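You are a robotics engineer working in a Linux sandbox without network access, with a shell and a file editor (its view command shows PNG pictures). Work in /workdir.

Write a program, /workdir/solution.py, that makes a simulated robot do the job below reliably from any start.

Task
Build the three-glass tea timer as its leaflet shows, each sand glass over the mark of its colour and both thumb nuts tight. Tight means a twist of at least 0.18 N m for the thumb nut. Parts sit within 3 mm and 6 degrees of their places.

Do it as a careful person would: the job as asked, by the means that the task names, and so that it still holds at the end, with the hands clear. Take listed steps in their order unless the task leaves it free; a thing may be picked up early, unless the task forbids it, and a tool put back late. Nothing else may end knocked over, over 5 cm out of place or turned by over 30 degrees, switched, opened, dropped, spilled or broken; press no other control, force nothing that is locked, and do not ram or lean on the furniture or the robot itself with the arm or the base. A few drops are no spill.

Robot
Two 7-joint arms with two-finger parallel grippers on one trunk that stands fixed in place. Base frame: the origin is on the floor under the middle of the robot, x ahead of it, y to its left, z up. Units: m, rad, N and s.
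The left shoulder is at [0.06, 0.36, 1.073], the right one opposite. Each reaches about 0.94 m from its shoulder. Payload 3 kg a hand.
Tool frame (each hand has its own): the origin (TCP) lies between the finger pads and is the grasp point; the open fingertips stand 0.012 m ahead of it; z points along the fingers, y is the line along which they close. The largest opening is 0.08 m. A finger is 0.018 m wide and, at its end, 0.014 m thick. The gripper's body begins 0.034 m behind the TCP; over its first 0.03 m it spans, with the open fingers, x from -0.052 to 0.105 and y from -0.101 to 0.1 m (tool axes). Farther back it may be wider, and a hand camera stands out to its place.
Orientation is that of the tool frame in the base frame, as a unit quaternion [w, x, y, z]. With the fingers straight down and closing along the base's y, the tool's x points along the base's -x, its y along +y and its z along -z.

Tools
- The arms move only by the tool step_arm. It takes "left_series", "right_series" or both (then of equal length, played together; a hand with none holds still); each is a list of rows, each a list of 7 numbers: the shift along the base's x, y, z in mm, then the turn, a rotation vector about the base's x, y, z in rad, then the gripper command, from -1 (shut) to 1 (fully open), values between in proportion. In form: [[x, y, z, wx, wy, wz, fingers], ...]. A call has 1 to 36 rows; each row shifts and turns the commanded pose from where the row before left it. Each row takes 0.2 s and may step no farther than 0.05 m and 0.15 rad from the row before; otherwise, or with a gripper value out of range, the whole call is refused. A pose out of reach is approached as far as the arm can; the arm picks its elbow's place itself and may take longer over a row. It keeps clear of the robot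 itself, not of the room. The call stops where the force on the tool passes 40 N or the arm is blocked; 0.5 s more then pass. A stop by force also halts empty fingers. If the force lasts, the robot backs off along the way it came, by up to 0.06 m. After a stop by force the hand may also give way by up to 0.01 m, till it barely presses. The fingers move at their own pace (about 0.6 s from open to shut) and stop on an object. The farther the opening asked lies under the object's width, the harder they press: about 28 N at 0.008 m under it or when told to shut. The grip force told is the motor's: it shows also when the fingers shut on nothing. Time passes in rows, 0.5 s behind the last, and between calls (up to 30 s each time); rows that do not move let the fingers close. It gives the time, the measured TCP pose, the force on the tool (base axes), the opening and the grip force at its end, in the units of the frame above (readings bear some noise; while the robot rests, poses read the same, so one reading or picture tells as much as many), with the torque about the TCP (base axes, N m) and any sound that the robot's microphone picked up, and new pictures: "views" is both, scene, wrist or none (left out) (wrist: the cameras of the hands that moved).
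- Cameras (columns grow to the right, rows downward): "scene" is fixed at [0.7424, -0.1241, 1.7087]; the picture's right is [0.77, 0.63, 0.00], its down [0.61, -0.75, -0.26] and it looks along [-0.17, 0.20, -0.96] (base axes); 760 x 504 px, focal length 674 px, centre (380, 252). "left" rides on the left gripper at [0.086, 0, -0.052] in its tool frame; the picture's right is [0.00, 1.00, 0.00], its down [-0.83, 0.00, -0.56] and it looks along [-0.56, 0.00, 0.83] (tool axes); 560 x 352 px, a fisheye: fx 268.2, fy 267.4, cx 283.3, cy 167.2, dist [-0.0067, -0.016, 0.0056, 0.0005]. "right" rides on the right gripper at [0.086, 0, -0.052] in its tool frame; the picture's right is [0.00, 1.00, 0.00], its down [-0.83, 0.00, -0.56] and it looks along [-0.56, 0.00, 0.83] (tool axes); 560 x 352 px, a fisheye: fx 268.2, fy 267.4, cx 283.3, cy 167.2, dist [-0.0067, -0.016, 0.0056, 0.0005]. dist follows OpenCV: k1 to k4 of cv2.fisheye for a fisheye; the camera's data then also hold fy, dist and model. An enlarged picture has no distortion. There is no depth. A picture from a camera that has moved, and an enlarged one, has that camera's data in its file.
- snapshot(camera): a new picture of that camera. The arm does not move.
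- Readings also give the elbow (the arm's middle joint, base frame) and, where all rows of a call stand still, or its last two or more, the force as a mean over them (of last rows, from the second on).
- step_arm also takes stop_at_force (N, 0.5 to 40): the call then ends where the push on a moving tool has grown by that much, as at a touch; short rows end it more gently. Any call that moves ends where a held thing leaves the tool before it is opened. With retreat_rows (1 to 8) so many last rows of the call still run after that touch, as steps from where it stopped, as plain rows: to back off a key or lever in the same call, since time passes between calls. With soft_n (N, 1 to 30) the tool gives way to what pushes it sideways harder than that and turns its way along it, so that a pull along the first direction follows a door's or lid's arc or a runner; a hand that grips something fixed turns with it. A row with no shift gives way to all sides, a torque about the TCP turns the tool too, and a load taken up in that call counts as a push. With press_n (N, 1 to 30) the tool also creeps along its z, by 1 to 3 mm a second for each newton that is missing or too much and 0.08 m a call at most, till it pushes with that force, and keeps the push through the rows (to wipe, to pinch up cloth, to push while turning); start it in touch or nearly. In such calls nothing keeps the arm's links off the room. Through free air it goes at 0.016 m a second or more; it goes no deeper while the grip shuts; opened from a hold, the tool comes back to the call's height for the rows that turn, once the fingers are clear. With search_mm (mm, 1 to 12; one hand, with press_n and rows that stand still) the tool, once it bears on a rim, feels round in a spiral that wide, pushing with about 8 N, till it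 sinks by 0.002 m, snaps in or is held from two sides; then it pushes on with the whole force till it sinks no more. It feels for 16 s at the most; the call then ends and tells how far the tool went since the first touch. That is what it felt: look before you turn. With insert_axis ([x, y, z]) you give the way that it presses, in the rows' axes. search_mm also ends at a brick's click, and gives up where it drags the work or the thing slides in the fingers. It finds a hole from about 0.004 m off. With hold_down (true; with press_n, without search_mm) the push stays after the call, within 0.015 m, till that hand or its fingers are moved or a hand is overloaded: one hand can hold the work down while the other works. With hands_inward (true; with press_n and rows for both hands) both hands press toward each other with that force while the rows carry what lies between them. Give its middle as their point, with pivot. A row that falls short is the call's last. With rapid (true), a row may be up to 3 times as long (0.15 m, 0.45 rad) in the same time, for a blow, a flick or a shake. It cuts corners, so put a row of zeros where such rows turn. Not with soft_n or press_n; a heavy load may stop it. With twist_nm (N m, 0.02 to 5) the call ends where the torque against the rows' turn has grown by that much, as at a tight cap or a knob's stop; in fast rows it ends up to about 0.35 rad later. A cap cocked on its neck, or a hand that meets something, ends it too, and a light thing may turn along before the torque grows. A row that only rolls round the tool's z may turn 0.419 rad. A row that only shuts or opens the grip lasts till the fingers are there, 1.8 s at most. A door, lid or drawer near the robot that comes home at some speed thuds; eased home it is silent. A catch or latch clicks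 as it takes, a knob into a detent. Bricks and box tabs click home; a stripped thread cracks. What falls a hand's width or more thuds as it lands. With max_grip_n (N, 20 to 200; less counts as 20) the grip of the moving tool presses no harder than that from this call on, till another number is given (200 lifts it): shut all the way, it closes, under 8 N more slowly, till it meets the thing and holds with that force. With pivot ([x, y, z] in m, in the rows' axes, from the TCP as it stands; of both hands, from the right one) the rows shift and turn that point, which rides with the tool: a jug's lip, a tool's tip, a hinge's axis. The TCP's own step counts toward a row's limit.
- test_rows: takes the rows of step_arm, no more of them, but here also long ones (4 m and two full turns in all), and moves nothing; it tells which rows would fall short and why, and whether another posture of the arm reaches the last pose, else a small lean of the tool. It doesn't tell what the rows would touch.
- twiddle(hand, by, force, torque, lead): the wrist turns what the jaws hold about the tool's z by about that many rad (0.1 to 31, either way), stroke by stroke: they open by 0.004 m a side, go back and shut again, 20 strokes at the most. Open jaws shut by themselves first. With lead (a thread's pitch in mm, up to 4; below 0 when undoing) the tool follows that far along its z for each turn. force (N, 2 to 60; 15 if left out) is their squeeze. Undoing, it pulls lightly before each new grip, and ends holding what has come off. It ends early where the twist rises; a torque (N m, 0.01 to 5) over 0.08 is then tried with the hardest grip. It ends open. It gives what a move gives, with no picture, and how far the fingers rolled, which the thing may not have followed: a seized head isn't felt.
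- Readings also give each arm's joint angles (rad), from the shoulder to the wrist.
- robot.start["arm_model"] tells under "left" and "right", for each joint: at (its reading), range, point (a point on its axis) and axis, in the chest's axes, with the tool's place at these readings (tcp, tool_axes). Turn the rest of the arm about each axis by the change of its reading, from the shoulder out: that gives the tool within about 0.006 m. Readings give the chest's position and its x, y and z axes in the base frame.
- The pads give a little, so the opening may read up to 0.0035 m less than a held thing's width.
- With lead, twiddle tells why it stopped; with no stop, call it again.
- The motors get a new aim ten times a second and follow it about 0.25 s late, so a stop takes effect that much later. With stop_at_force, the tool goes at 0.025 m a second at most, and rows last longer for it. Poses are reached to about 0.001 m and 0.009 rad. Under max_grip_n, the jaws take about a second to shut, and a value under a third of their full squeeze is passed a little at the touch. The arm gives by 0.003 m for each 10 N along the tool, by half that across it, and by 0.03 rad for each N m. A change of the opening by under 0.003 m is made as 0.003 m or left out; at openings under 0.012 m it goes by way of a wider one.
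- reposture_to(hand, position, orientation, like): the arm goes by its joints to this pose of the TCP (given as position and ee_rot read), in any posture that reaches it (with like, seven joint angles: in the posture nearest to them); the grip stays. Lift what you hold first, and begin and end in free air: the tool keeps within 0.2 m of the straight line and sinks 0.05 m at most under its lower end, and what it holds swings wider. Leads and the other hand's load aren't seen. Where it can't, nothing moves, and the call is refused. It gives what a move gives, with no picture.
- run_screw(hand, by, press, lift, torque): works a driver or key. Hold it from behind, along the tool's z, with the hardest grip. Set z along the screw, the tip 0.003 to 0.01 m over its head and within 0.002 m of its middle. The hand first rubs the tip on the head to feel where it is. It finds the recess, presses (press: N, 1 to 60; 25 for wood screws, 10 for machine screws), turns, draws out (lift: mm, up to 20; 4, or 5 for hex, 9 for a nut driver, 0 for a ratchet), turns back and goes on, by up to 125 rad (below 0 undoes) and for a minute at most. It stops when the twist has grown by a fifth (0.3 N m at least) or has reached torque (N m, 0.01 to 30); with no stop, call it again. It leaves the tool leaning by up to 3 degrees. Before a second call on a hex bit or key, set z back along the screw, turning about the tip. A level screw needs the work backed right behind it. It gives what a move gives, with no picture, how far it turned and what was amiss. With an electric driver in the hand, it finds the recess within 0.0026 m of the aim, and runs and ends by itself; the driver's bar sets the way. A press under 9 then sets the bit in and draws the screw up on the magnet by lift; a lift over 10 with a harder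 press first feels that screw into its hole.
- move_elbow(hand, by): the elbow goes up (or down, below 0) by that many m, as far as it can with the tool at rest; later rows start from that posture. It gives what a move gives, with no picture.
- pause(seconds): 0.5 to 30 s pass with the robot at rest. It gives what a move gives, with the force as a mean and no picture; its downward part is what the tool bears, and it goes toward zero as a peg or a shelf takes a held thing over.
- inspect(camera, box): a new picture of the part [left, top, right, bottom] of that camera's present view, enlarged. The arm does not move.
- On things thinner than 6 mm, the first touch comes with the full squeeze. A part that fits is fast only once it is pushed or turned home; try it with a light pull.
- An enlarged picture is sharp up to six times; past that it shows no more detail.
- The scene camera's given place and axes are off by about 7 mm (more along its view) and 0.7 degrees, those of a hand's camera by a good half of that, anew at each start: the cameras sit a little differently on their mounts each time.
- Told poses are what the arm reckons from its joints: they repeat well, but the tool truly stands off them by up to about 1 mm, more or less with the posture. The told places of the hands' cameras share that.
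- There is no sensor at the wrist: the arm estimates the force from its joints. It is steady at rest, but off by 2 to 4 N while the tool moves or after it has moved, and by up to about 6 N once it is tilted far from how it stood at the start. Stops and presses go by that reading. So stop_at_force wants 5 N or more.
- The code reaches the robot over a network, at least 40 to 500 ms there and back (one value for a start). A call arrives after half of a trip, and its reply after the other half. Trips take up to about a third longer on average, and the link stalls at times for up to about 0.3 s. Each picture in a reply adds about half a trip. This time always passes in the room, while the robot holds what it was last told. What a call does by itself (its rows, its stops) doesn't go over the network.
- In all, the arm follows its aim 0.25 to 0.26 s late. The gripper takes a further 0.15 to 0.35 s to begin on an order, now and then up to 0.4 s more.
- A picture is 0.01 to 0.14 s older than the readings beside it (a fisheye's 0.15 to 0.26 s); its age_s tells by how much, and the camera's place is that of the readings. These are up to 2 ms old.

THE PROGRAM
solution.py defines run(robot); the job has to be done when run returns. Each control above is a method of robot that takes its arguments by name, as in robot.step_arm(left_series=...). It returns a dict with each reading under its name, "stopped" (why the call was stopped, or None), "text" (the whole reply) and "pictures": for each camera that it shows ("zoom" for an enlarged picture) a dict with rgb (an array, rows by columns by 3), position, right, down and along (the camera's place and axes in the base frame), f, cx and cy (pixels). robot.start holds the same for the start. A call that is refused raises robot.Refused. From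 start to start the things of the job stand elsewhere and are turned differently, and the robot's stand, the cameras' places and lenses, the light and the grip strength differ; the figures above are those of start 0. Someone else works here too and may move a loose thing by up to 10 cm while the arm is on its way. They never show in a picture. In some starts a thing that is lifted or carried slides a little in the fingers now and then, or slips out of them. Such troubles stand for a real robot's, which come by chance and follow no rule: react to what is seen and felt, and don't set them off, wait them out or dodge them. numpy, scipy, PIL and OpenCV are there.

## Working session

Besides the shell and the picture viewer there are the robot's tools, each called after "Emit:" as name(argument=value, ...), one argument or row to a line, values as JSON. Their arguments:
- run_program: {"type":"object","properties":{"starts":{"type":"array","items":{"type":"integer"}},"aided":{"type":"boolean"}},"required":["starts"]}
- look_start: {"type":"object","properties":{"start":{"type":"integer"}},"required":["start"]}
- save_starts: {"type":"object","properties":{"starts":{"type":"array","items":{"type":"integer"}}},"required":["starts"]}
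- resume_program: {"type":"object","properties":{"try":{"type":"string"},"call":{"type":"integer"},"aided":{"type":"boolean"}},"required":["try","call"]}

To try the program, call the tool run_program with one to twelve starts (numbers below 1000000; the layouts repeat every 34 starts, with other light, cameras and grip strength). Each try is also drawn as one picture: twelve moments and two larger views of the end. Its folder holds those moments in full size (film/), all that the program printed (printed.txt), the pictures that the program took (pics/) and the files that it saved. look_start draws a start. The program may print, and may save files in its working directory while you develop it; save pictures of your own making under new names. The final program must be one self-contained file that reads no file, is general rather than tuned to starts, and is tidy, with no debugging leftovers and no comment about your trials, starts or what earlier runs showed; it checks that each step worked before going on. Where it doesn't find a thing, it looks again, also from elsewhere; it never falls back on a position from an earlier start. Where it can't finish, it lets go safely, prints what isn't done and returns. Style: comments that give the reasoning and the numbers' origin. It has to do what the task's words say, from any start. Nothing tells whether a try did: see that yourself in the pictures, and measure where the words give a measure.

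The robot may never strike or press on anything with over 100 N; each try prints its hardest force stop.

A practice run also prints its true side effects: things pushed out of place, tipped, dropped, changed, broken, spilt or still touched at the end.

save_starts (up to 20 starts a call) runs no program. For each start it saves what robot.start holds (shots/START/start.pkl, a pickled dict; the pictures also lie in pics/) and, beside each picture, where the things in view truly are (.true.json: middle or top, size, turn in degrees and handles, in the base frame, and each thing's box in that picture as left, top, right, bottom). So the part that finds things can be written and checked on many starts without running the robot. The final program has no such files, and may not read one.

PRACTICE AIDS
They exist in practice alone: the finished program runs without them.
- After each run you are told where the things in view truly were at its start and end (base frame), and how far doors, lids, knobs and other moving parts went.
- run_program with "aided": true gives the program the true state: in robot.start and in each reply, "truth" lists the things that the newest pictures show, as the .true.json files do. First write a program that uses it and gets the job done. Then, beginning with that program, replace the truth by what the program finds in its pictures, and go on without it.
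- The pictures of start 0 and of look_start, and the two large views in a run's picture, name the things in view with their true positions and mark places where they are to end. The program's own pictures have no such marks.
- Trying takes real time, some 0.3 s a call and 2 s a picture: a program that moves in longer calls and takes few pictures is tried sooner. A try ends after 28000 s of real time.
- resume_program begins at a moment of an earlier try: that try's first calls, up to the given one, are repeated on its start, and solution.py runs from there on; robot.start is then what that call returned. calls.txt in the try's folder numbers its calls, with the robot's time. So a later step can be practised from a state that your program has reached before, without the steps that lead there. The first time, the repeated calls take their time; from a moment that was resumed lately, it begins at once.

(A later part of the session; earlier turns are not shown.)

```bash
cd /workdir; cat dev/c_parts.py dev/d_bench.py
```

```text
# ---------------------------------------------------------------------------- the parts
def ring(radius, z, x=0.0, count=40):
    a = np.linspace(0, 2 * np.pi, count, endpoint=False)
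    return np.c_[x + radius * np.cos(a), radius * np.sin(a), np.full(count, z)]


def cylinder(radius, low, high, chamfer, x=0.0):
    return np.vstack([ring(radius - chamfer, low, x), ring(radius, low + chamfer, x),
                      ring(radius, high - chamfer, x), ring(radius - chamfer, high, x)])


def block(low, high, chamfer=0.0):
    corners = np.array(list(itertools.product(*zip(low, high))), float)
    inward = np.sign(corners.mean(axis=0) - corners) * chamfer
    return np.vstack([corners + inward * keep for keep in 1 - np.eye(3)])


def slab(size, chamfer):
    return block((-size[0] / 2, -size[1] / 2, 0), (size[0] / 2, size[1] / 2, size[2]), chamfer)


class Solid:
    """A convex piece of a part. Its outline in a picture is the hull of its corners. Its
    stuff tells which colour lies inside that outline. A flat one, such as a hole's rim, hides nothing."""

    def __init__(self, corners, stuff):
        self.corners, self.stuff = corners, stuff
        self.middle = corners.mean(axis=0)
        self.radius = np.linalg.norm(corners - self.middle, axis=1).max()
        self.size = np.sort(np.ptp(corners, axis=0))[1]
        flat = np.ptp(corners, axis=0).min() == 0
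        self.planes = None if flat else np.unique(ConvexHull(corners).equations.round(7), axis=0)

    def surface(self):
        """Points on the solid, some 6 mm apart (more on large ones), with its corners among them."""
        step = max(0.006, self.size / 30)
        points = [self.corners]
        for a, b, c in self.corners[ConvexHull(self.corners).simplices] if self.planes is not None else ():
            count = int(np.linalg.norm([b - a, c - a, c - b], axis=1).max() / step) + 2
            shares = np.array([(i, j) for i in range(count + 1) for j in range(count + 1 - i)]) / count
            points.append(a + shares @ [b - a, c - a])
        points = np.vstack(points)
        return points[np.unique((points / step).round(), axis=0, return_index=True)[1]]

    def outside(self, points):
        """About how far the points lie outside the solid (own axes), below zero inside."""
        return (points @ self.planes[:, :3].T + self.planes[:, 3]).max(axis=-1)

    def hides(self, eye, points):
        """Which of the points lie behind or inside the solid, seen from the eye (own axes)."""
        hidden = np.linalg.norm(np.cross(unit(points - eye), self.middle - eye), axis=1) < self.radius + 0.001
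        if not hidden.any():
            return hidden
        normals, offsets = self.planes[:, :3], self.planes[:, 3]
        outside = normals @ eye + offsets - 0.0005      # grown a little: edges right beside it are unsafe too
        rate = (points[hidden] - eye) @ normals.T
        share = -outside / np.where(np.abs(rate) < 1e-12, 1e-12, rate)
        enters = np.where(rate < 0, share, 0.0).max(axis=1)
        leaves = np.where(rate >= 0, share, 1.0).min(axis=1)
        hidden[hidden] = enters < np.minimum(leaves, 1.0)
        return hidden


@functools.lru_cache(maxsize=None)
def solids_of(kind, colour=""):
    if kind == "base":
        solids = [Solid(slab(BASE_SIZE, WOOD_CHAMFER), "walnut")]
        solids += [Solid(ring(POCKET_R, BASE_SIZE[2], k * POCKET_X), "hole") for k in (-1, 0, 1)]
        for x in (-ROD_X, ROD_X):
            solids += [Solid(cylinder(ROD_R, BASE_SIZE[2], ROD_TOP - THREAD_LENGTH, 0.0, x), "mirror"),
                       Solid(cylinder(ROD_R, ROD_TOP - THREAD_LENGTH, ROD_TOP, 0.0008, x), "steel")]
        return solids
    if kind == "bar":
        return [Solid(slab(BAR_SIZE, WOOD_CHAMFER), "walnut")] + [
            Solid(ring(radius, BAR_SIZE[2] - 0.001, x), "hole") for x, radius in BAR_HOLES]
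    if kind == "pillar":
        return [Solid(cylinder(PILLAR_R, 0.0, PILLAR_H, 0.0006), "brass"),
                Solid(ring(BORE_R, 0.0), "hole"), Solid(ring(BORE_R, PILLAR_H), "hole")]
    if kind == "glass":
        return [Solid(cylinder(GLASS_R, 0.0, GLASS_CAPS[0], 0.001), colour),
                Solid(cylinder(GLASS_R - 0.001, GLASS_CAPS[0], GLASS_CAPS[1], 0.0), "mirror"),
                Solid(cylinder(GLASS_R, GLASS_CAPS[1], GLASS_SHOULDER, 0.0014), colour),
                Solid(cylinder(NUB_R, GLASS_SHOULDER, GLASS_H, 0.0012), colour)]
    if kind == "nut":
        return [Solid(cylinder(NUT_R, COLLAR_H, NUT_H, 0.0006), "brass"),
                Solid(cylinder(COLLAR_R, 0.0, COLLAR_H, 0.0), "mirror"), Solid(ring(ROD_R, 0.0), "hole")]
    if kind == "leaflet":
        width, back, height = LEAFLET
        return [Solid(np.array([(x, y, z) for x in (-width / 2, width / 2) for y, z in ((0, 0), (back, height), (back, height - 0.004))]), "paper")]
    if kind.endswith("holder"):
        return [Solid(slab(size, 0.0) + [x, 0, 0], "mirror") for x, size in HOLDER_BLOCKS[kind.split()[0]]]
    if kind == "hand":
        return [Solid(block(*box), "mirror") for box in HAND_BOXES]
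    if kind == "pads":
        strips = [(-PAD_HALF, PAD_HALF, "black"), (PAD_HALF, CARRIER_HALF, "grey"), (-CARRIER_HALF, -PAD_HALF, "grey")]
        return [Solid(np.array([(FINGER_WIDTH / 2, y, z) for y in (a, b) for z in PAD_ENDS]), stuff) for a, b, stuff in strips]
    return [Solid(block((0, 0, 0), (FINGER_WIDTH, FINGER_DEPTH, 0.05)), "mirror")]


@dataclass(eq=False)
class Part:
    kind: str
    p: np.ndarray                   # the middle of its underside
    R: np.ndarray = field(default_factory=lambda: np.eye(3))
    colour: str = ""
    sure: bool = True               # or else it wants a closer look before it is grasped

    @property
    def name(self):
        return f"{self.colour} {self.kind}".strip()

    @property
    def middle(self):
        return self.point(z=HEIGHTS.get(self.kind, 0.0) / 2)

    @property
    def yaw(self):
        return heading(self.R[:, 0])

    @property
    def lean(self):
        return np.degrees(np.arccos(np.clip(self.R[2, 2], -1, 1)))

    @property
    def lies(self):
        """Whether it leans too much, either way up, for the fingers to right it as they shut."""
        return 15 < self.lean < 165

    @property
    def solids(self):
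        return solids_of(self.kind, self.colour)

    def point(self, x=0.0, y=0.0, z=0.0):
        return self.p + self.R @ [x, y, z]

    def seen_from(self, p, R):
        """The part in the axes of a frame."""
        return replace(self, p=(self.p - p) @ R, R=R.T @ self.R)

    def carried_by(self, p, R):
        """A part that is given in the axes of a frame, in the room's."""
        return replace(self, p=p + R @ self.p, R=R @ self.R)

    def turned_to(self, R):
        """The part in that orientation, about the same middle."""
        return replace(self, p=self.middle - R @ self.R.T @ (self.middle - self.p), R=R)

    def turned_over(self):
        return self.turned_to(self.R * [-1, 1, -1])

    def resting(self, floor, lean=0.0, yaw=0.0):
        """The part leaning toward that yaw, with its lowest point at the floor's height."""
        part = self.turned_to(turn_z(yaw) @ Rotation.from_euler("y", lean, degrees=True).as_matrix())
        return replace(part, p=part.p + up(floor - part.bottom))

    @property
    def bottom(self):
        return self.corners()[:, 2].min()

    def settled(self, floor):
        """The part once it has tipped onto its nearest face or side."""
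        lean = 90 * round(self.lean / 90)
        return self.resting(floor, lean, heading(self.R[:, 2]) if lean == 90 else self.yaw)

    def corners(self):
        return self.p + np.vstack([solid.corners for solid in self.solids]) @ self.R.T

    def surface(self):
        return self.p + np.vstack([solid.surface for solid in self.solids]) @ self.R.T

    def runs_into(self, other):
        """Whether its core lies in the other; a part that only rests on it does not."""
        points = (0.6 * self.surface() + 0.4 * self.middle - other.p) @ other.R
        gaps = np.min([solid.outside(points) for solid in other.solids if solid.planes is not None], axis=0)
        return np.mean(gaps < 0.001) > 0.1

    def hides(self, eye, points, but=None):
        hidden = np.zeros(len(points), bool)
        for solid in self.solids:
            if solid is not but and solid.planes is not None:
                hidden |= solid.hides((eye - self.p) @ self.R, (points - self.p) @ self.R)
        return hidden


# ---------------------------------------------------------------------------- the bench
@dataclass(frozen=True)
class Handling:
    """How one kind of part is held and fitted."""
    width: float        # between the pads
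    opening: float      # 8 to 12 mm a side to spare, yet slim enough to pass its neighbours
    holds: tuple        # places for the TCP in its own axes, the best first
    tip: float          # how far the fingertips stay over its underside
    look: float         # from how far above the grasp it is measured; it is lifted as far
    entry: float = 0.0  # how far above the base's underside it first meets its seat,
    rest: float = 0.0   # and where it ends


HANDLING = {
    # By a rod, just above a fitted pillar.
    "base": Handling(2 * ROD_R, 0.030, ((-ROD_X, 0, 0.123), (ROD_X, 0, 0.123)), 0.0, 0.05),
    # So near its top that the rod's end stays short of the gripper's body.
    "pillar": Handling(2 * PILLAR_R, 0.035, ((0, 0, 0.082), (0, 0, 0.045)), 0.0, 0.05, ROD_TOP, BASE_SIZE[2]),
    # By a cap, never by the glass.
    "glass": Handling(2 * GLASS_R, 0.040, ((0, 0, 0.090), (0, 0, 0.007)), 0.0, 0.05, BASE_SIZE[2], POCKET_FLOOR),
    # Between or beyond the ribs of its holder.
    "bar": Handling(BAR_SIZE[1], 0.058, tuple((x, 0, 0.005) for x in (0, -0.025, 0.025, -0.068, 0.068)), -0.004, 0.09,
                    ROD_TOP, BAR_TOP - BAR_SIZE[2]),
    "nut": Handling(2 * NUT_R, 0.042, ((0, 0, 0.0155),), 0.002, 0.05, ROD_TOP, BAR_TOP)}
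HOVER = ROD_TOP + 0.015     # a held part's underside waits here; a slide in the fingers is less than that
CELL = 0.003
# The part of the room that the arms can get at, as a grid of x and y.
GRID = np.stack(np.meshgrid(0.2 + CELL * np.arange(300), -0.6 + CELL * np.arange(400), indexing="ij"), axis=-1)


@dataclass(frozen=True)
class Seat:
    """A part's place in the timer: x counts along the base, from its middle."""
    kind: str
    x: float
    colour: str = ""

    @property
    def name(self):
        return f"{self.colour} {self.kind}".strip()


NUT_SEATS = Seat("nut", -ROD_X), Seat("nut", ROD_X)


def lift_of(part):
    """A long part that lies is lifted so high that it could swing down in the fingers."""
    return max(HANDLING[part.kind].look, HEIGHTS[part.kind] if part.lies else 0.0)


@dataclass(frozen=True, eq=False)
class Bench:
    """What is known to be on the table."""
    table: float                # its height
    on_table: np.ndarray        # its cells of the grid
    base: Part
    marks: tuple = ()           # their colours along the base, once read
    filled: tuple = ()          # seats
    loose: tuple = ()
    fixtures: tuple = ()        # holders and leaflets
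    clutter: np.ndarray = field(default_factory=lambda: np.zeros((0, 3)))       # points on all else
    decoys: tuple = ()          # what the survey took for parts, but a closer look did not
    helper: np.ndarray = field(default_factory=lambda: np.zeros((0, 4)))        # balls: an arm that steadies the timer

    def empty_seats(self):
        """In the leaflet's order."""
        glasses = [Seat("glass", k * POCKET_X, colour) for k, colour in zip((-1, 0, 1), self.marks or COLOURS)]
        seats = [Seat("pillar", -ROD_X), Seat("pillar", ROD_X), *glasses, Seat("bar", 0.0), *NUT_SEATS]
        return [seat for seat in seats if seat not in self.filled]

    def next_seats(self):
        """The glasses may go in in any order, so one that has fallen on the base comes first."""
        empty = self.empty_seats()
        names = [seat.name for seat in empty if seat.kind == empty[0].kind]
        names = [part.name for part in self.loose if part.name in names and flat_distance(part.middle, self.base.p) < ROD_X] or names
        return [seat for seat in empty if seat.name == names[0]]

    def on(self, seat, height=None):
        """The part as it sits in the seat, or at that height over it."""
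        height = HANDLING[seat.kind].rest if height is None else height
        return Part(seat.kind, self.base.point(seat.x, 0, height), self.base.R, seat.colour)

    def emptied(self, seat):
        return replace(self, filled=tuple(other for other in self.filled if other != seat))

    def timer(self):
        return [self.base] + [self.on(seat) for seat in self.filled] if self.base else []

    @property
    def things(self):
        return [*self.timer, *self.loose, *self.fixtures]

    def without(self, part):
        if part.kind == "base":
            return replace(self, base=None)
        return replace(self, loose=tuple(other for other in self.loose if other is not part))

    def plus(self, part, seat=None):
        if part.kind == "base":
            return replace(self, base=part)
        return replace(self, filled=(*self.filled, seat)) if seat else replace(self, loose=(*self.loose, part))

    def balls(self):
        """All that a hand could touch, grown by how far off the survey may have it."""
        return np.vstack([self.helper, as_balls(self.clutter, 0.01),
                          *(as_balls(part.surface(), 0.002) for part in (*self.timer, *self.loose)),
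                          *(as_balls(part.surface(), 0.005 * (part.kind == "leaflet")) for part in self.fixtures)])

    def room(self):
        """For each cell of the grid, how far off the nearest thing or the table's rim is."""
        free = self.on_table.copy()
        cells = np.clip(((self.balls[:, :2] - GRID[0, 0]) / CELL).round().astype(int), 0, np.subtract(free.shape, 1))
        free[cells[:, 0], cells[:, 1]] = 0
        return CELL * cv2.distanceTransform(free, cv2.DIST_L2, 5)

    def room_at(self, points):
        return sample(self.room, (points[..., 1::-1] - GRID[0, 0, ::-1]) / CELL)
```

```bash
cd /workdir; cat dev/g_plan.py
```

```text
# ---------------------------------------------------------------------------- planning
# Costs count risk: next to nothing for a roomy, upright grasp, about 2 at the limit of reach or room.
TILTS = (0, -12, 12, -20, 20, -28, 28, -33, -38, -44, -50)      # at the table's level the hand's body allows no more
TILT_RANGE = (-80, 50)
SET_DOWN_COST = {"nut": 1.5, "bar": 2.5, "glass": 4.0, "pillar": 5.0, "base": 3.5}      # slim things may topple
HOPELESS = 1000.0
LEAST_STROKE = 105  # of the wrist's 300 degrees; the six turns of a nut would take too long with less
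NUT_TIPS = 20       # a nut that is let go at this slant tips onto its nearer side; it would from 26 degrees


def ready_pose(arm):
    """High over the table, before its own shoulder."""
    return Pose(np.array([0.56, 0.22 * arm.side, 1.15]))


def tilt_cost(tilt):
    """Leaning forward brings the camera down toward the table; leaning back lifts it."""
    return 0.15 * (tilt != 0) + abs(tilt) / 100 + max(tilt - 20, 0) / 30 + max(-tilt - 60, 0) / 30


def upright_tilt(load):
    """The hand's tilt at which its load stands upright."""
    return np.degrees(np.arctan2(-load.R[0, 2], -load.R[2, 2]))


def pose_for(load, part, yaw):
    """The hand's pose, of about that yaw, which puts its load where the part is."""
    ahead, _, rise = part.R[:, 2] @ turn_z(yaw)
    pose = Pose(part.p, yaw, round(wrap(upright_tilt(load) - np.degrees(np.arctan2(ahead, rise))), 6))
    if part.kind in ("bar", "base"):
        pose = replace(pose, yaw=yaw + wrap(part.yaw - heading(pose.R @ load.R[:, 0]), 180))
    return pose.shifted(-pose.R @ load.p)


def poses_for(arm, load, part):
    """All such poses that the wrist can take, the least roll first. The fingers close across the
    bar, along the base, across a round part that lies, and any way on one that stands."""
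    if part.kind in ("bar", "base"):
        yaws = arm.yaws_for(part.p, part.yaw + 90 * (part.kind == "base"), 180)
    elif part.lies:
        yaws = arm.yaws_for(part.p, heading(part.R[:, 2]), 180)
    else:
        yaws = arm.yaws_for(part.p, part.yaw, 15)
    poses = [pose_for(load, part, yaw) for yaw in yaws]
    return [pose for pose in poses if TILT_RANGE[0] <= pose.tilt <= TILT_RANGE[1]]


def held_at(part, hold, upright):
    """The part in the axes of a hand that has its TCP at the hold, and the part upright at that tilt."""
    pose = Pose(np.array(hold, float), 90 * (part.kind == "base"), upright)
    return replace(part, p=np.zeros(3), R=np.eye(3)).seen_from(pose.p, pose.R)


def off_the_floor(load, part, tilt, table):
    """The load, taken so much higher that the fingertips stay off what the part rests on."""
    vertical, near = Pose(part.p, 0, tilt).R[2], load.surface()
    underside = -(near[np.linalg.norm(near, axis=1) < 0.035] @ vertical).min()
    over_table = part.p[2] - load.p @ vertical - table
    lack = finger_reach(tilt) - min(underside - HANDLING[part.kind].tip, over_table - 0.0015)
    return replace(load, p=load.p - max(lack, 0) * vertical)


def grips(part, target, table):
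    """The ways to hold a part that let it be put down as the target: cost, the part as it is taken, and the load.
    The hand tilts about its closing line by as much as the part has to be righted."""
    holds = HANDLING[part.kind].holds
    sides = [part, part.turned_over()] if part.kind == "pillar" and part.lean > 15 else [part]      # its ends are alike
    for taken, hold, tilt in itertools.product(sides, holds if part.lies or part.kind in ("bar", "base") else holds[:1], TILTS):
        for upright in {round(wrap(tilt + sign * taken.lean), 1) for sign in (1, -1)}:
            end = round(min(wrap(upright - target.lean), wrap(upright + target.lean), key=abs), 1)
            if TILT_RANGE[0] <= end <= TILT_RANGE[1]:
                load = off_the_floor(off_the_floor(held_at(taken, hold, upright), taken, tilt, table), target, end, table)
                yield tilt_cost(tilt) + tilt_cost(end) + 25 * np.linalg.norm(np.subtract(hold, holds[0])) * (part.kind != "base"), taken, load


def swing_of(base, seat):
    """The way that the timer's far end goes when it turns along with that nut, clockwise."""
    return np.sign(seat.x) * base.R[:, 1]


def stop_pose(base, seat, yaw, tilt):
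    """Shut fingertips, as low as the bar's underside, 6 mm short of the side of its far end."""
    swing, pose = swing_of(base, seat), Pose(base.point(-1.1 * seat.x, 0, BAR_TOP - BAR_SIZE[2] + finger_reach(tilt)), yaw, tilt)
    fingers = np.abs(swing @ pose.R) @ [FINGER_WIDTH / 2, CARRIER_HALF, FINGERTIP]
    return pose.shifted(swing * (BAR_SIZE[1] / 2 + 0.006 + fingers))


@dataclass(frozen=True)
class Screwing:
    """How a hand turns a nut: its first pose and the length of its strokes. To tighten the nut,
    the other hand helps: it stands where the timer would turn to, as a stop."""
    cost: float = HOPELESS
    arm: Arm = None
    first: Pose = None
    stroke: float = 0.0
    helper: Arm = None
    stop: Pose = None
    slide: tuple = ()       # what has to come first, if anything: arm, poses, and the base after them


@dataclass(frozen=True)
class Move:
    """One part carried by one hand, to a seat or to a free place on the table."""
    cost: float = HOPELESS
    arm: Arm = None
    part: Part = None
    load: Part = None
    pick: Pose = None
    target: Part = None
    place: Pose = None
    seat: Seat = None
    stroke: float = 0.0     # for a nut

    def done_on(self, bench):
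        return bench.without(self.part).plus(self.target.settled(bench.table), self.seat)


def cost_of(moves):
    return sum(move.cost for move in moves)


class Planner:
    def __init__(self, arms):
        self.arms = arms
        self.active = None      # the arm that is over the table
        self.snags = []         # arms and poses that didn't work out

    def pose_cost(self, bench, arm, pose, opening, rise, enough=HOPELESS):
        """The cost of working at the pose and going straight up from it."""
        ends = pose, pose.shifted(up(rise))
        stretches = [arm.stretch(end) for end in ends]
        if min(stretches) < LEAST_STRETCH or max(stretches) > FULL_STRETCH:
            return HOPELESS
        cost = 2 * ramp(max(stretches), EASY_STRETCH, FULL_STRETCH) ** 2 + abs(pose.yaw - arm.own_yaw(pose.p)) / 1500
        cost += 3 * sum(other is arm and flat_distance(snag.p, pose.p) < 0.02 and abs(wrap(snag.yaw - pose.yaw, 180)) < 35
                        for other, snag in self.snags)
        if cost >= enough or not all(arm.wrist_fits(end) and arm.elbow_fits(end) for end in ends):
            return HOPELESS
        gap = min(arm.clearance(pose, opening, bench.balls), arm.lowest_point(pose) - bench.table - 0.003)
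        return cost + 4 * ramp(-gap, -0.007, 0) ** 2 + 0.15 * ramp(-gap, -0.03, -0.007) if gap > 0 else HOPELESS

    def best_pose(self, bench, arm, load, part, rise, enough):
        """The cheapest pose that has the load where the part is, and its cost; the bench is without the part."""
        best = HOPELESS, None
        for pose in poses_for(arm, load, part):
            if abs(pose.yaw - arm.own_yaw(pose.p)) / 1500 >= min(best[0], enough):
                break
            cost = self.pose_cost(bench, arm, pose, HANDLING[part.kind].opening, rise, min(best[0], enough))
            if cost < best[0] and pose.p[2] - finger_reach(pose.tilt) > bench.table + 0.001:
                best = cost, pose
        return best

    def screwing(self, bench, arm, nut):
        """The best run of yaws for strokes on the nut; the bench is without the timer."""
        grasp, best = nut.p + HANDLING["nut"].holds[0], Screwing()
        poses = [Pose(grasp, arm.own_yaw(grasp) + roll) for roll in np.arange(arm.roll_range[1] - 15, arm.roll_range[0], -15)]
        costs = [self.pose_cost(bench, arm, pose, HANDLING["nut"].opening, 0.03) for pose in poses]
        for first, last in itertools.combinations(range(len(poses)), 2):
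            stroke = 15 * (last - first)
            cost = max(costs[first:last + 1]) + 150 / stroke - 0.5
            if stroke >= LEAST_STROKE and cost < best.cost:
                best = Screwing(cost, arm, poses[first], stroke)
        return best

    def steadied(self, bench, seat, enough=HOPELESS):
        """The best way for both hands to tighten the nut where it is. The helper reaches in from beyond the
        timer's far end, leaning away from the other hand. The harder a hand grips, the tighter it gets the nut."""
        best, rest, nut = Screwing(), bench.without(bench.base), bench.on(seat)
        outward = heading(bench.base.p - nut.p)
        for arm, helper in itertools.permutations(self.arms):
            weakness = 3 * max(ramp(helper.strength, 14, 22) - ramp(arm.strength, 14, 22), 0)
            alone = self.screwing(rest, arm, nut).cost if weakness < enough else HOPELESS
            for tilt, aside in itertools.product((45, -45, -60, 30), (0, -30, 30)):
                for yaw in helper.yaws_for(nut.p, outward + 180 * (tilt > 0) + aside, 360)[:1]:
                    stop, cost = stop_pose(bench.base, seat, yaw, tilt), weakness + abs(aside) / 100
                    if cost + alone < enough:
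                        cost += self.pose_cost(rest, helper, stop, 0.0, 0.05)
                    if cost + alone < enough:
                        balls = helper.balls(stop)
                        plan = self.screwing(replace(rest, helper=balls), arm, nut)
                        if cost + plan.cost < enough and arm.clearance(ready_pose(arm), 0.0, balls) > 0.01:
                            enough = cost + plan.cost
                            best = replace(plan, cost=enough, helper=helper, stop=stop)
        return best

    def sliding(self, bench, shift, turn):
        """Cost, arm and poses to slide the timer so far by its bar, and the base in the end."""
        best, rest, shares = (HOPELESS, None, None), bench.without(bench.base), np.linspace(0, 1, 13)
        bases = [replace(bench.base, p=bench.base.p + share * shift, R=turn_z(share * turn) @ bench.base.R) for share in shares]
        rim = bench.base.solids[0].surface
        room = rest.room_at(np.array([base.p + rim @ base.R.T for base in bases])).min(axis=1)
        for arm in self.arms if room.min() >= min(room[0], 0.008) and room[-1] > 0.004 else ():
            for yaw in arm.yaws_for(bench.base.p, bench.base.yaw, 180):
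                poses = [Pose(base.point(z=BAR_TOP - BAR_SIZE[2] / 2), yaw + share * turn) for base, share in zip(bases, shares)]
                if arm.roll_range[0] < poses[-1].yaw - arm.own_yaw(poses[-1].p) < arm.roll_range[1]:
                    cost = max(self.pose_cost(rest, arm, pose, HANDLING["bar"].opening, 0.05) for pose in poses)
                    best = min(best, (cost, arm, poses), key=lambda way: way[0])
        return *best, bases[-1]

    def tightening(self, bench, seat):
        """The best way to tighten the nut, if need be after a slide of the timer."""
        best, steps = self.steadied(bench, seat), np.linspace(-0.16, 0.16, 9)
        slides = [(1 + 6 * np.hypot(x, y) + abs(turn) / 200, np.array([x, y, 0]), turn)
                  for x, y, turn in itertools.product(steps, steps, range(-180, 181, 30))]
        for effort, shift, turn in sorted(slides, key=lambda slide: slide[0]):
            if effort + 0.3 < best.cost:        # hardly any tightening costs less than that
                cost, arm, poses, base = self.sliding(bench, shift, turn)
                if effort + cost < best.cost:
                    plan = self.steadied(bench.plus(base), seat, best.cost - effort - cost)
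                    if plan.arm:
                        best = replace(plan, cost=effort + cost + plan.cost, slide=(arm, poses, base))
        return best

    def carry(self, bench, part, targets, seat=None):
        """The cheapest way to take the part to one of the targets, which all lean alike."""
        best, rest, how = Move(), bench.without(part), HANDLING[part.kind]
        holder = next((arm for arm in self.arms if arm.load and part not in bench.things), None)
        if holder:
            ways = [(0.0, holder, part, holder.load)]
        else:
            ways = [(cost + 0.2 * (arm is not self.active), arm, taken, load)
                    for cost, taken, load in grips(part, targets[0], bench.table) for arm in self.arms]
        for cost, arm, taken, load in sorted(ways, key=lambda way: way[0]):
            # From a steeper hand, the camera has the seat behind the fingers; a nut is screwed on straight.
            if cost >= best.cost or (seat and abs(upright_tilt(load)) > (3 if seat.kind == "nut" else 45)):
                continue
            pick_cost, pick = (0.0, None) if holder else self.best_pose(rest, arm, load, taken, lift_of(part), best.cost - cost)
            if cost + pick_cost >= best.cost or (pick and arm.clearance(pick, how.opening, as_balls(taken.surface())) < 0.004):
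                continue
            for target in targets:
                if seat in NUT_SEATS:
                    start = self.screwing(rest.without(rest.base), arm, target)
                    place_cost, place, stroke = start.cost, start.first, start.stroke
                else:
                    rise, stroke = bench.table + HOVER - target.p[2] if seat else how.look, 0.0
                    place_cost, place = self.best_pose(rest, arm, load, target, rise, best.cost - cost - pick_cost)
                if cost + pick_cost + place_cost < best.cost:
                    best = Move(cost + pick_cost + place_cost, arm, part, load, pick, target, place, seat, stroke)
        return best

    def places(self, bench, part, count, lean=0):
        """Free places for the part on the table: roomy, within easy reach of both arms, not far off."""
        rest, grid, options = bench.without(part), grid_at(bench.table, GRID[::4, ::4]), []
        long = part.kind in ("base", "bar")
        half_width = 0.05 if lean == 90 and part.kind != "nut" else np.abs(part.solids[0].corners[:, 1]).max()
        for yaw in range(0, 180, 30) if long else (0,):
            points = grid[:, :, None] + np.outer((-ROD_X, 0, ROD_X) if long else (0,), turn_z(yaw)[:, 0])
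            gap = rest.room_at(points).min(axis=2) - half_width
            far = np.max([np.linalg.norm((points - arm.shoulder)[..., :2], axis=3) for arm in self.arms], axis=(0, 3))
            score = np.minimum(gap, 0.06) - 0.4 * np.maximum(far - 0.74, 0) - 0.03 * np.linalg.norm((grid - part.p)[..., :2], axis=2)
            options += [(score[cell], yaw, grid[cell]) for cell in zip(*np.nonzero(gap > 0.015))]
        chosen = []
        for _, yaw, p in sorted(options, key=lambda option: -option[0]):
            if len(chosen) < count and all(flat_distance(p, other.p) + 0.001 * abs(wrap(yaw - other.yaw, 180)) > 0.05 for other in chosen):
                chosen.append(Part(part.kind, p, turn_z(yaw), part.colour))
        return [place.resting(bench.table, lean, yaw) for place in chosen for yaw in range(0, 360, 30)] if lean else chosen

    def route(self, bench, part, seat, may_shift=True):
        """The moves that get the part into the seat. On the way it may be set down and grasped afresh:
        a quarter turn nearer to upright each time, or, once, just as it is in a better place."""
        best, extra = [self.carry(bench, part, [bench.on(seat)], seat)], SET_DOWN_COST[part.kind]
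        lean = 90 * round(part.lean / 90)
        if part.kind == "nut":      # half a turn is too much for the hand
            righter = [lean - 90 + NUT_TIPS] if lean else []
        else:
            righter = [0] if lean else []
        for new_lean in righter + [lean] * may_shift:
            if cost_of(best) < (HOPELESS if new_lean == lean > 0 else extra + 1):
                break
            places = self.places(bench, part, 8 if part.lean > 15 else 3, new_lean)
            for _ in range(3):
                first = self.carry(bench, part, places) if places else Move()
                if first.cost + extra >= min(cost_of(best), HOPELESS) or (lean and cost_of(best) < HOPELESS):
                    break
                after = first.done_on(bench)
                best = min(best, [replace(first, cost=first.cost + extra), *self.route(after, after.loose[-1], seat, False)], key=cost_of)
                places = [place for place in places if flat_distance(place.middle, first.target.middle) > 0.01]
        return best

    def step(self, bench, held=None):
        """The cheapest moves that fill the next seats, starting with the held part if there is one."""
        seats, best = bench.next_seats(), [Move(3 * HOPELESS)]
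        if held:
            seats = [seat for seat in bench.empty_seats() if seat.name == held.name]
        for part, seat in itertools.product([held] if held else bench.loose, seats):
            if part.name == seat.name:
                moves = self.route(bench, part, seat)
                if len(seats) > 1 and cost_of(moves) < min(cost_of(best), HOPELESS):
                    moves += self.step(bench.without(part).plus(part, seat))
                best = min(best, moves, key=lambda moves: cost_of(moves) + HOPELESS * (moves[0].arm is None))
        return best

    def job_cost(self, bench, enough=HOPELESS):
        cost = 0.0
        while bench.empty_seats() and cost < enough:
            moves = self.step(bench)
            cost += cost_of(moves)
            for move in moves if cost < enough else ():
                bench = move.done_on(bench)
        for seat in NUT_SEATS:
            cost += self.tightening(bench, seat).cost if cost < enough else 0.0
        return cost

    def base_move(self, bench):
        """The move of the base that makes the rest of the job easiest, or None if it best stays."""
        best, least = None, self.job_cost(bench) - SET_DOWN_COST["base"]
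        for place in self.places(bench, bench.base, 10):
            if least < 4:       # hardly any job costs less
                break
            move = self.carry(bench, bench.base, [place])
            cost = move.cost + self.job_cost(move.done_on(bench), least - move.cost) if move.cost < least else HOPELESS
            if cost < min(least, HOPELESS / 2):
                best, least = move, cost
        return best

    def side_view(self, bench, side):
        """The arm and pose that look most squarely and freely at one long side of the base, or None."""
        normal, face = side * bench.base.R[:, 1], bench.base.point(0, side * BASE_SIZE[1] / 2, BASE_SIZE[2] / 2)
        marks = face + np.outer(np.linspace(-0.045, 0.045, 10), bench.base.R[:, 0])
        best, least = None, HOPELESS
        for arm, back, height, tilt in itertools.product(self.arms, (0.1, 0.06, 0.02), (0.16, 0.2, 0.25), (0, -30)):
            for yaw in arm.yaws_for(face, heading(-normal), 45):
                pose = Pose(face + back * normal + up(height), yaw, tilt)
                eye = pose.p + pose.R @ CAMERA_AT
                ray = unit(face - eye)
                ahead = CAMERA_AXES @ (ray @ pose.R)
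                if ahead[2] > 0.85 and -0.45 < ahead[1] < 0.2:      # in the picture, and short of the fingers
                    cost = 4 * (1 + ray @ normal) + abs(tilt) / 100 + 0.5 * (arm is not self.active)
                    cost += 10 * np.any([thing.hides(eye, marks) for thing in (*bench.loose, *bench.fixtures)], axis=0).mean()
                    cost += self.pose_cost(bench, arm, pose, 0.04, 0.0, least - cost)
                    if cost < least:
                        best, least = (arm, pose), cost
        return best

    def round_views(self, bench, part):
        """The arm and poses from which its camera sees the part closely from three sides, or None."""
        best, least = None, HOPELESS
        for arm, height in itertools.product(self.arms, (0.09, 0.13, 0.18, 0.24, 0.3)):
            poses = [arm.within_reach(Pose(part.middle + up(height), arm.own_yaw(part.middle) + arm.side * roll)) for roll in (70, -20, -110)]
            cost = 10 * height + 0.3 * (arm is not self.active) + max(
                self.pose_cost(bench, arm, pose, 0.0, 0.0) + 30 * flat_distance(pose.p, part.middle) for pose in poses)
            if cost < least:
                best, least = (arm, poses), cost
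        return best

    def way(self, bench, arm, goal):
        """Up, across and down, no higher than it takes for hand and load to clear everything by 2 cm."""
        things = cKDTree(bench.balls[:, :3])
        opening = max(arm["width"], 0.04 * (arm.fingers + 1))

        def clear(pose):
            load = pose.p + arm.load.surface()[::3] @ pose.R.T if arm.load else pose.p[None]
            return (arm.clearance(pose, opening, bench.balls) > 0.02 and things.query(load)[0].min() > 0.02
                    and min(load[:, 2].min(), arm.lowest_point(pose)) > bench.table + 0.02)

        for z in goal.p[2] + np.arange(0, 0.4, 0.015):
            start = arm.aim.at_height(max(z, arm.aim.p[2]))
            across = [arm.within_reach(pose) for pose in (start, *start.steps_to(goal.at_height(z), 0.03, 7.5))]
            if all(clear(pose) for pose in across):
                break
        return [*across, goal]
```

```bash
cd /workdir; sed -n 1,270p dev/h_job.py
```

```text
# ---------------------------------------------------------------------------- the job
# Where the survey is taken from: x, tilt, and y for each hand. It is moved a little each time it is repeated.
STATIONS = [(0.42, -15, {"left": 0.28, "right": -0.08}), (0.57, -10, {"left": 0.14, "right": -0.24}),
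            (0.70, 0, {"left": 0.26, "right": -0.08})]
STATION_SHIFTS = [(0, 0, 0, 0), (0.04, -0.05, 0.01, 25), (-0.04, 0.04, 0.03, -25), (0.02, 0.08, 0.05, 0)]     # x, y, z, yaw
SURVEY_Z = 1.1      # 0.1 over the leaflet's top
PARK = (0.33, 0.38, 1.2)        # for the left hand; mirrored for the right
# Where to try a part that has missed its seat: mm along and across the camera's view, which is less sure along it.
PROBES = [(0, 0), (0, 0), (1.5, 0), (-1.5, 0), (0, 1.5), (0, -1.5), (3, 0), (-3, 0)]
# The rod stands 8 mm proud of the bar, and the mouth of the nut takes up 2 of them.
NUT_TRAVEL = 0.006
WELL_TIGHT = 0.22       # N m: the gauge is good to 0.04
# How hard (N) the hand presses down in each of the last strokes. A thread that has caught late takes up the first
# three. The fingers slip at 0.01 N m for each N of their grip, so a weak hand gets the nut tight only if it presses too.
PRESSES = (0, 0, 0, 12, 15, 15, 15, 15)
STIFFNESS = 1850.0      # N/m: a hand that is sent on past a touch presses with about this much


class Job:
    def __init__(self, robot):
        readings = dict(robot.start)
        self.arms = [Arm(robot, name, readings) for name in ("left", "right")]
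        self.planner = Planner(self.arms)
        self.bench = None
        self.calibrated = False
        self.surveys = 0
        self.site_checked = False
        self.slack = {}         # for each nut's seat: how high the nut stands over the bar, by the count of its turns
        self.twists = {}        # and, once it is done with, the twist that it was shown to bear

    # ------------------------------------------------------------------------ getting about
    @property
    def holder(self):
        return next((arm for arm in self.arms if arm.load), None)

    def regroup(self, arm):
        """Straight up, and into the easy posture high over the table."""
        arm.fly(arm.aim.at_height(max(ready_pose(arm).p[2], arm.aim.p[2])))
        arm.unwind(ready_pose(arm))

    def park(self, arm):
        """Beside the trunk, where there is no room to roll the wrist."""
        if not arm.waits:
            self.regroup(arm)
            arm.move(Pose(np.multiply(PARK, [1, arm.side, 1]), arm.aim.yaw))
            arm.waits = True

    def use(self, arm):
        """One arm moves at a time; the other waits."""
        self.park(next(other for other in self.arms if other is not arm))
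        if arm.waits:
            arm.move(replace(ready_pose(arm), yaw=arm.aim.yaw))
        arm.waits, self.planner.active = False, arm

    def travel(self, arm, goal):
        """Get the hand there, clear of everything. If its joints have wound up, once more from the easy posture."""
        self.use(arm)
        for last in (False, True):
            stop = arm.move(*self.planner.way(self.bench, arm, goal), step=0.02 if arm.load else 0.03)
            self.check_hold(arm)
            if not stop and arm.is_at(goal):
                return
            arm.take_measured_as_aim()
            if last or stop not in (None, "out of reach"):
                self.planner.snags.append((arm, goal))
                raise Lost(f"the {arm.name} hand did not get where it should ({stop or 'it fell short'})")
            self.regroup(arm)

    def check_hold(self, arm):
        if arm.load and not arm.holds(HANDLING[arm.load.kind].width):
            part, arm.load = arm.held, None
            if part.kind == "base":     # it is looked for where it was last, and the same way round
                self.bench = self.bench.plus(part.settled(self.bench.table))
            raise Lost(f"the {part.name} is not in the fingers")

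    def empty_hand(self, arm):
        """Whatever is stuck in the shut fingers, unknown how, is lowered till it rests, and let go."""
        arm.call("pause", seconds=1.0)
        if arm.fingers == -1 and arm["width"] > 0.004:
            arm.take_measured_as_aim()
            arm.lower(arm.position[2] - self.bench.table - 0.02)
            arm.load = None
            arm.set_opening(arm["width"] + 0.016)

    # ------------------------------------------------------------------------ looking
    def take_stock(self):
        """Find everything anew, and calibrate the cameras if that is still to do."""
        *shift, yaw = STATION_SHIFTS[self.surveys % len(STATION_SHIFTS)]
        self.surveys += 1
        views = []
        if self.planner.active:
            if not self.planner.active.load:
                self.empty_hand(self.planner.active)
            self.regroup(self.planner.active)
        for arm in sorted(self.arms, key=lambda arm: arm is not self.planner.active):
            self.use(arm)
            arm.ask_opening(0.0)        # shut fingers hide least
            for x, tilt, y in STATIONS:
                arm.fly(Pose(np.add((x, y[arm.name], SURVEY_Z), shift), yaw, tilt))
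                views.append(look(arm))
            if arm.table_colour is None:
                arm.table_colour, arm.strength = table_colour(views[-len(STATIONS):]), arm["grip_force"]
        if not self.calibrated:
            self.calibrate_cameras(views, yaw)
        survey = Survey(views, self.bench.table)
        held = self.holder.held if self.holder else None
        if held and held.kind == "base":
            return
        base = survey.find_base(self.bench)
        if base is None:
            raise Lost("the base is not to be seen")
        self.bench = survey.inventory(self.bench.plus(base), held)
        self.site_checked = False

    def calibrate_cameras(self, views, yaw):
        survey, decoys = Survey(views, table_height(views)), self.bench.decoys if self.bench else ()
        self.bench = Bench(survey.table, survey.on_table, Part("base", up(survey.table)))
        # As yet the two cameras disagree by up to 1 cm, so one of them judges.
        base = survey.find_base(self.bench, judges=views[-len(STATIONS):], spread=(6, 6, 6, 0, 0, 3), decoys=decoys)
        if base is None:
            raise Lost("the base is not to be seen")
        heights = []
        for arm in sorted(self.arms, key=lambda arm: arm is not self.planner.active):
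            self.use(arm)
            outward = (base.p - arm.shoulder) * [1, 1, 0]
            spot = base.p - unit(outward) * max(np.linalg.norm(outward) - 0.73, 0)
            arm.fly(Pose(spot + up(0.35), arm.own_yaw(spot)))
            close = [look(arm, Part("pads", arm.position, arm.orientation).corners())]
            for height, swing in ((0.29, 80), (0.2, 0), (0.2, -80), (0.2, -160)):       # the rods are 0.126 tall
                arm.move(arm.within_reach(Pose(spot + up(height), arm.own_yaw(spot) + arm.side * swing + yaw / 2)))
                close.append(look(arm, base.corners(), 0.02))
            base, share = calibrate(arm, close, base)
            if share < 0.62:        # a true fit gets 0.7 and more, a false one 0.55 at most
                self.bench = replace(self.bench, decoys=(base,))
                raise Lost(f"the {arm.name} camera could not be calibrated")
            heights.append(base.p[2])
        self.calibrated = True
        self.bench = replace(self.bench, table=np.mean(heights), base=replace(base, p=np.r_[base.p[:2], np.mean(heights)]))

    def around(self, arm, parts):
        """What may hide the parts."""
        return [thing for thing in self.bench.things if thing not in parts] + ([arm.held] if arm.load else [])

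    def see_timer(self, arm, view):
        """Measure the timer anew, first close to where it was. Gives whether it was there."""
        for spread in ((2.5, 2.5, 0.5, 0, 0, 1.5), (6, 6, 0.5, 0, 0, 6)):
            timer, share = fit([view], self.bench.timer, spread, self.around(arm, self.bench.timer))
            if share > SEEN:
                self.bench = self.bench.plus(timer[0])
                return True
        return False

    def see_load(self, arm, view):
        """Measure how the part sits in the fingers: as it was grasped, unless it has plainly slid. One that
        was picked up lying may also have swung down about the closing line."""
        frame, held = turn_z(arm.aim.yaw), arm.held
        swings = range(-90, 91, 15) if abs(upright_tilt(arm.load)) > 45 else (0,)
        guesses = [moved([held], np.r_[0, 0, 0, 0, np.radians(swing), 0], arm.position, frame) for swing in swings]
        firm = fit([view], [held], (0.7, 0.3, 1.5, 0.5, 0.7, 0.5), pivot=arm.position, frame=frame)
        slid = likelier(*(fit([view], guess, (3, 0.5, 7, 1, 7, 1), pivot=arm.position, frame=frame) for guess in guesses))
        [part], share = slid if slid[1] > firm[1] + 0.1 else firm
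        if share > SEEN:
            arm.load = part.seen_from(arm.position, arm.orientation)

    def follow_timer(self, arm):
        """Look for the timer round where it was, with whatever the hand holds."""
        views, was = [], self.bench.base.p
        for dx, dy in ((-0.1, 0.08), (0.0, 0.0), (-0.1, -0.08)):
            self.travel(arm, arm.within_reach(replace(arm.aim, p=was + [dx, dy, 0.33])))
            views.append(look(arm))
        base = Survey(views, self.bench.table).find_base(self.bench)
        if base is None:
            raise Lost("the base is not where it was")
        self.bench = self.bench.plus(base)

    def read_marks(self):
        sights = {side: self.planner.side_view(self.bench, side) for side in (-1, 1)}
        for side in sorted(filter(sights.get, sights), key=lambda side: sights[side][0] is not self.planner.active):
            arm, pose = sights[side]
            self.travel(arm, pose)
            view = look(arm, self.bench.base.corners())
            marks = marks_seen(view, self.bench.base, side) if self.see_timer(arm, view) else ()
            if marks:
                self.bench = replace(self.bench, marks=marks)
                return
            self.planner.snags.append((arm, pose))
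        raise Lost("the colour marks could not be read")

    def examine(self, part):
        """Look closely at a part that has been moved or has fallen."""
        sight, views = self.planner.round_views(self.bench, part), []
        for pose in sight[1] if sight else ():
            self.use(sight[0])
            sight[0].ask_opening(0.0)
            self.travel(sight[0], pose)
            views.append(look(sight[0], part.corners(), 0.03))
        self.bench = self.bench.without(part)
        found = how_it_rests(views, part, self.bench) if views else None
        if found is None:
            self.bench = replace(self.bench, decoys=(*self.bench.decoys, part))
            raise Lost(f"what looked like the {part.name} is none")
        seats = [seat for seat in self.bench.next_seats() if seat.kind != "nut" and found.lean < 5
                 and np.linalg.norm(self.bench.on(seat).p - found.p) < 0.004]
        self.bench = self.bench.plus(found, *seats[:1])

    # ------------------------------------------------------------------------ moving parts
    def pick(self, move):
        arm, part, how = move.arm, move.part, HANDLING[move.part.kind]
        self.use(arm)
        arm.ask_opening(how.opening)
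        self.travel(arm, move.pick.shifted(up(how.look)))
        view = look(arm, part.corners(), 0.02)
        parts = self.bench.timer if part.kind == "base" else [part]
        turn = 3 if part.kind in ("bar", "base") else 8 * part.lies
        [found, *_], share = fit([view], parts, (4, 4, 0.5, 0, 0, turn), self.around(arm, parts))
        if share < SEEN:
            raise Lost(f"the {part.name} is not where it was")
        turn = found.R @ part.R.T
        grasp = replace(move.pick, p=found.p + turn @ (move.pick.p - part.p), yaw=move.pick.yaw + heading(turn[:, 0]))
        arm.move(grasp.shifted(up(how.look)))
        missing = arm.lower(how.look)
        if missing > 0.003:
            self.planner.snags.append((arm, grasp))
            arm.move(grasp.shifted(up(how.look)), step=0.01)
            raise Lost(f"the fingers met something on their way down to the {part.name}")
        load = found.seen_from(grasp.p, grasp.R) if part.kind == "base" else move.load
        arm.settle(grasp.shifted(up(missing)))
        arm.set_opening(0.0)
        if not arm.holds(how.width):
            self.planner.snags.append((arm, grasp))
            self.let_go(arm, how)
            raise Lost(f"the {part.name} was not caught")
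        arm.load = replace(load, p=load.p - up(missing) @ grasp.R)
        self.bench = self.bench.without(part)
        arm.move(arm.aim.shifted(up(lift_of(part))), step=0.008)
        self.check_hold(arm)

    def let_go(self, arm, how):
        arm.load = None
        arm.set_opening(how.opening)
        arm.move(arm.aim.shifted(up(how.look)), step=0.01)

    def put_down(self, move):
        arm, target, yaw = move.arm, move.target, move.place.yaw
        self.travel(arm, pose_for(arm.load, target, yaw).shifted(up(0.03)))
        for _ in range(3 if target.kind in ("pillar", "glass") else 0):     # these stay standing only if let go upright
            self.see_load(arm, look(arm, arm.held.corners()))
            planned = arm.aim.tilt
            arm.move(pose_for(arm.load, target, yaw).shifted(up(0.03)), turn=5)
            if abs(arm.aim.tilt - planned) < 5:
                break
        arm.lower(0.034)
        self.check_hold(arm)
        if target.kind == "base":       # which end is which matters for the seats
            target = replace(target, R=turn_z(arm.held.yaw))
        self.bench = self.bench.plus(target.settled(self.bench.table))
        self.let_go(arm, HANDLING[target.kind])

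    def line_up(self, move):
        """Measure the timer and the held part from over its seat. Gives whether the timer was there."""
        arm = move.arm
        hover = pose_for(arm.load, self.bench.on(move.seat, HOVER), move.place.yaw)
        if move.seat.kind == "bar":     # it would hide the timer, so it is held off to one side
            sides = [hover.shifted(up(0.03) + turn_z(hover.yaw) @ [0, y, 0]) for y in (-0.1, 0.1, -0.07, 0.07)]
            hover = min(sides, key=lambda pose: round(self.planner.pose_cost(self.bench, arm, pose, BAR_SIZE[1], 0.0)))
        self.travel(arm, hover)
        view = look(arm, np.vstack([self.bench.base.corners(), arm.held.corners()]))
        self.check_hold(arm)
```

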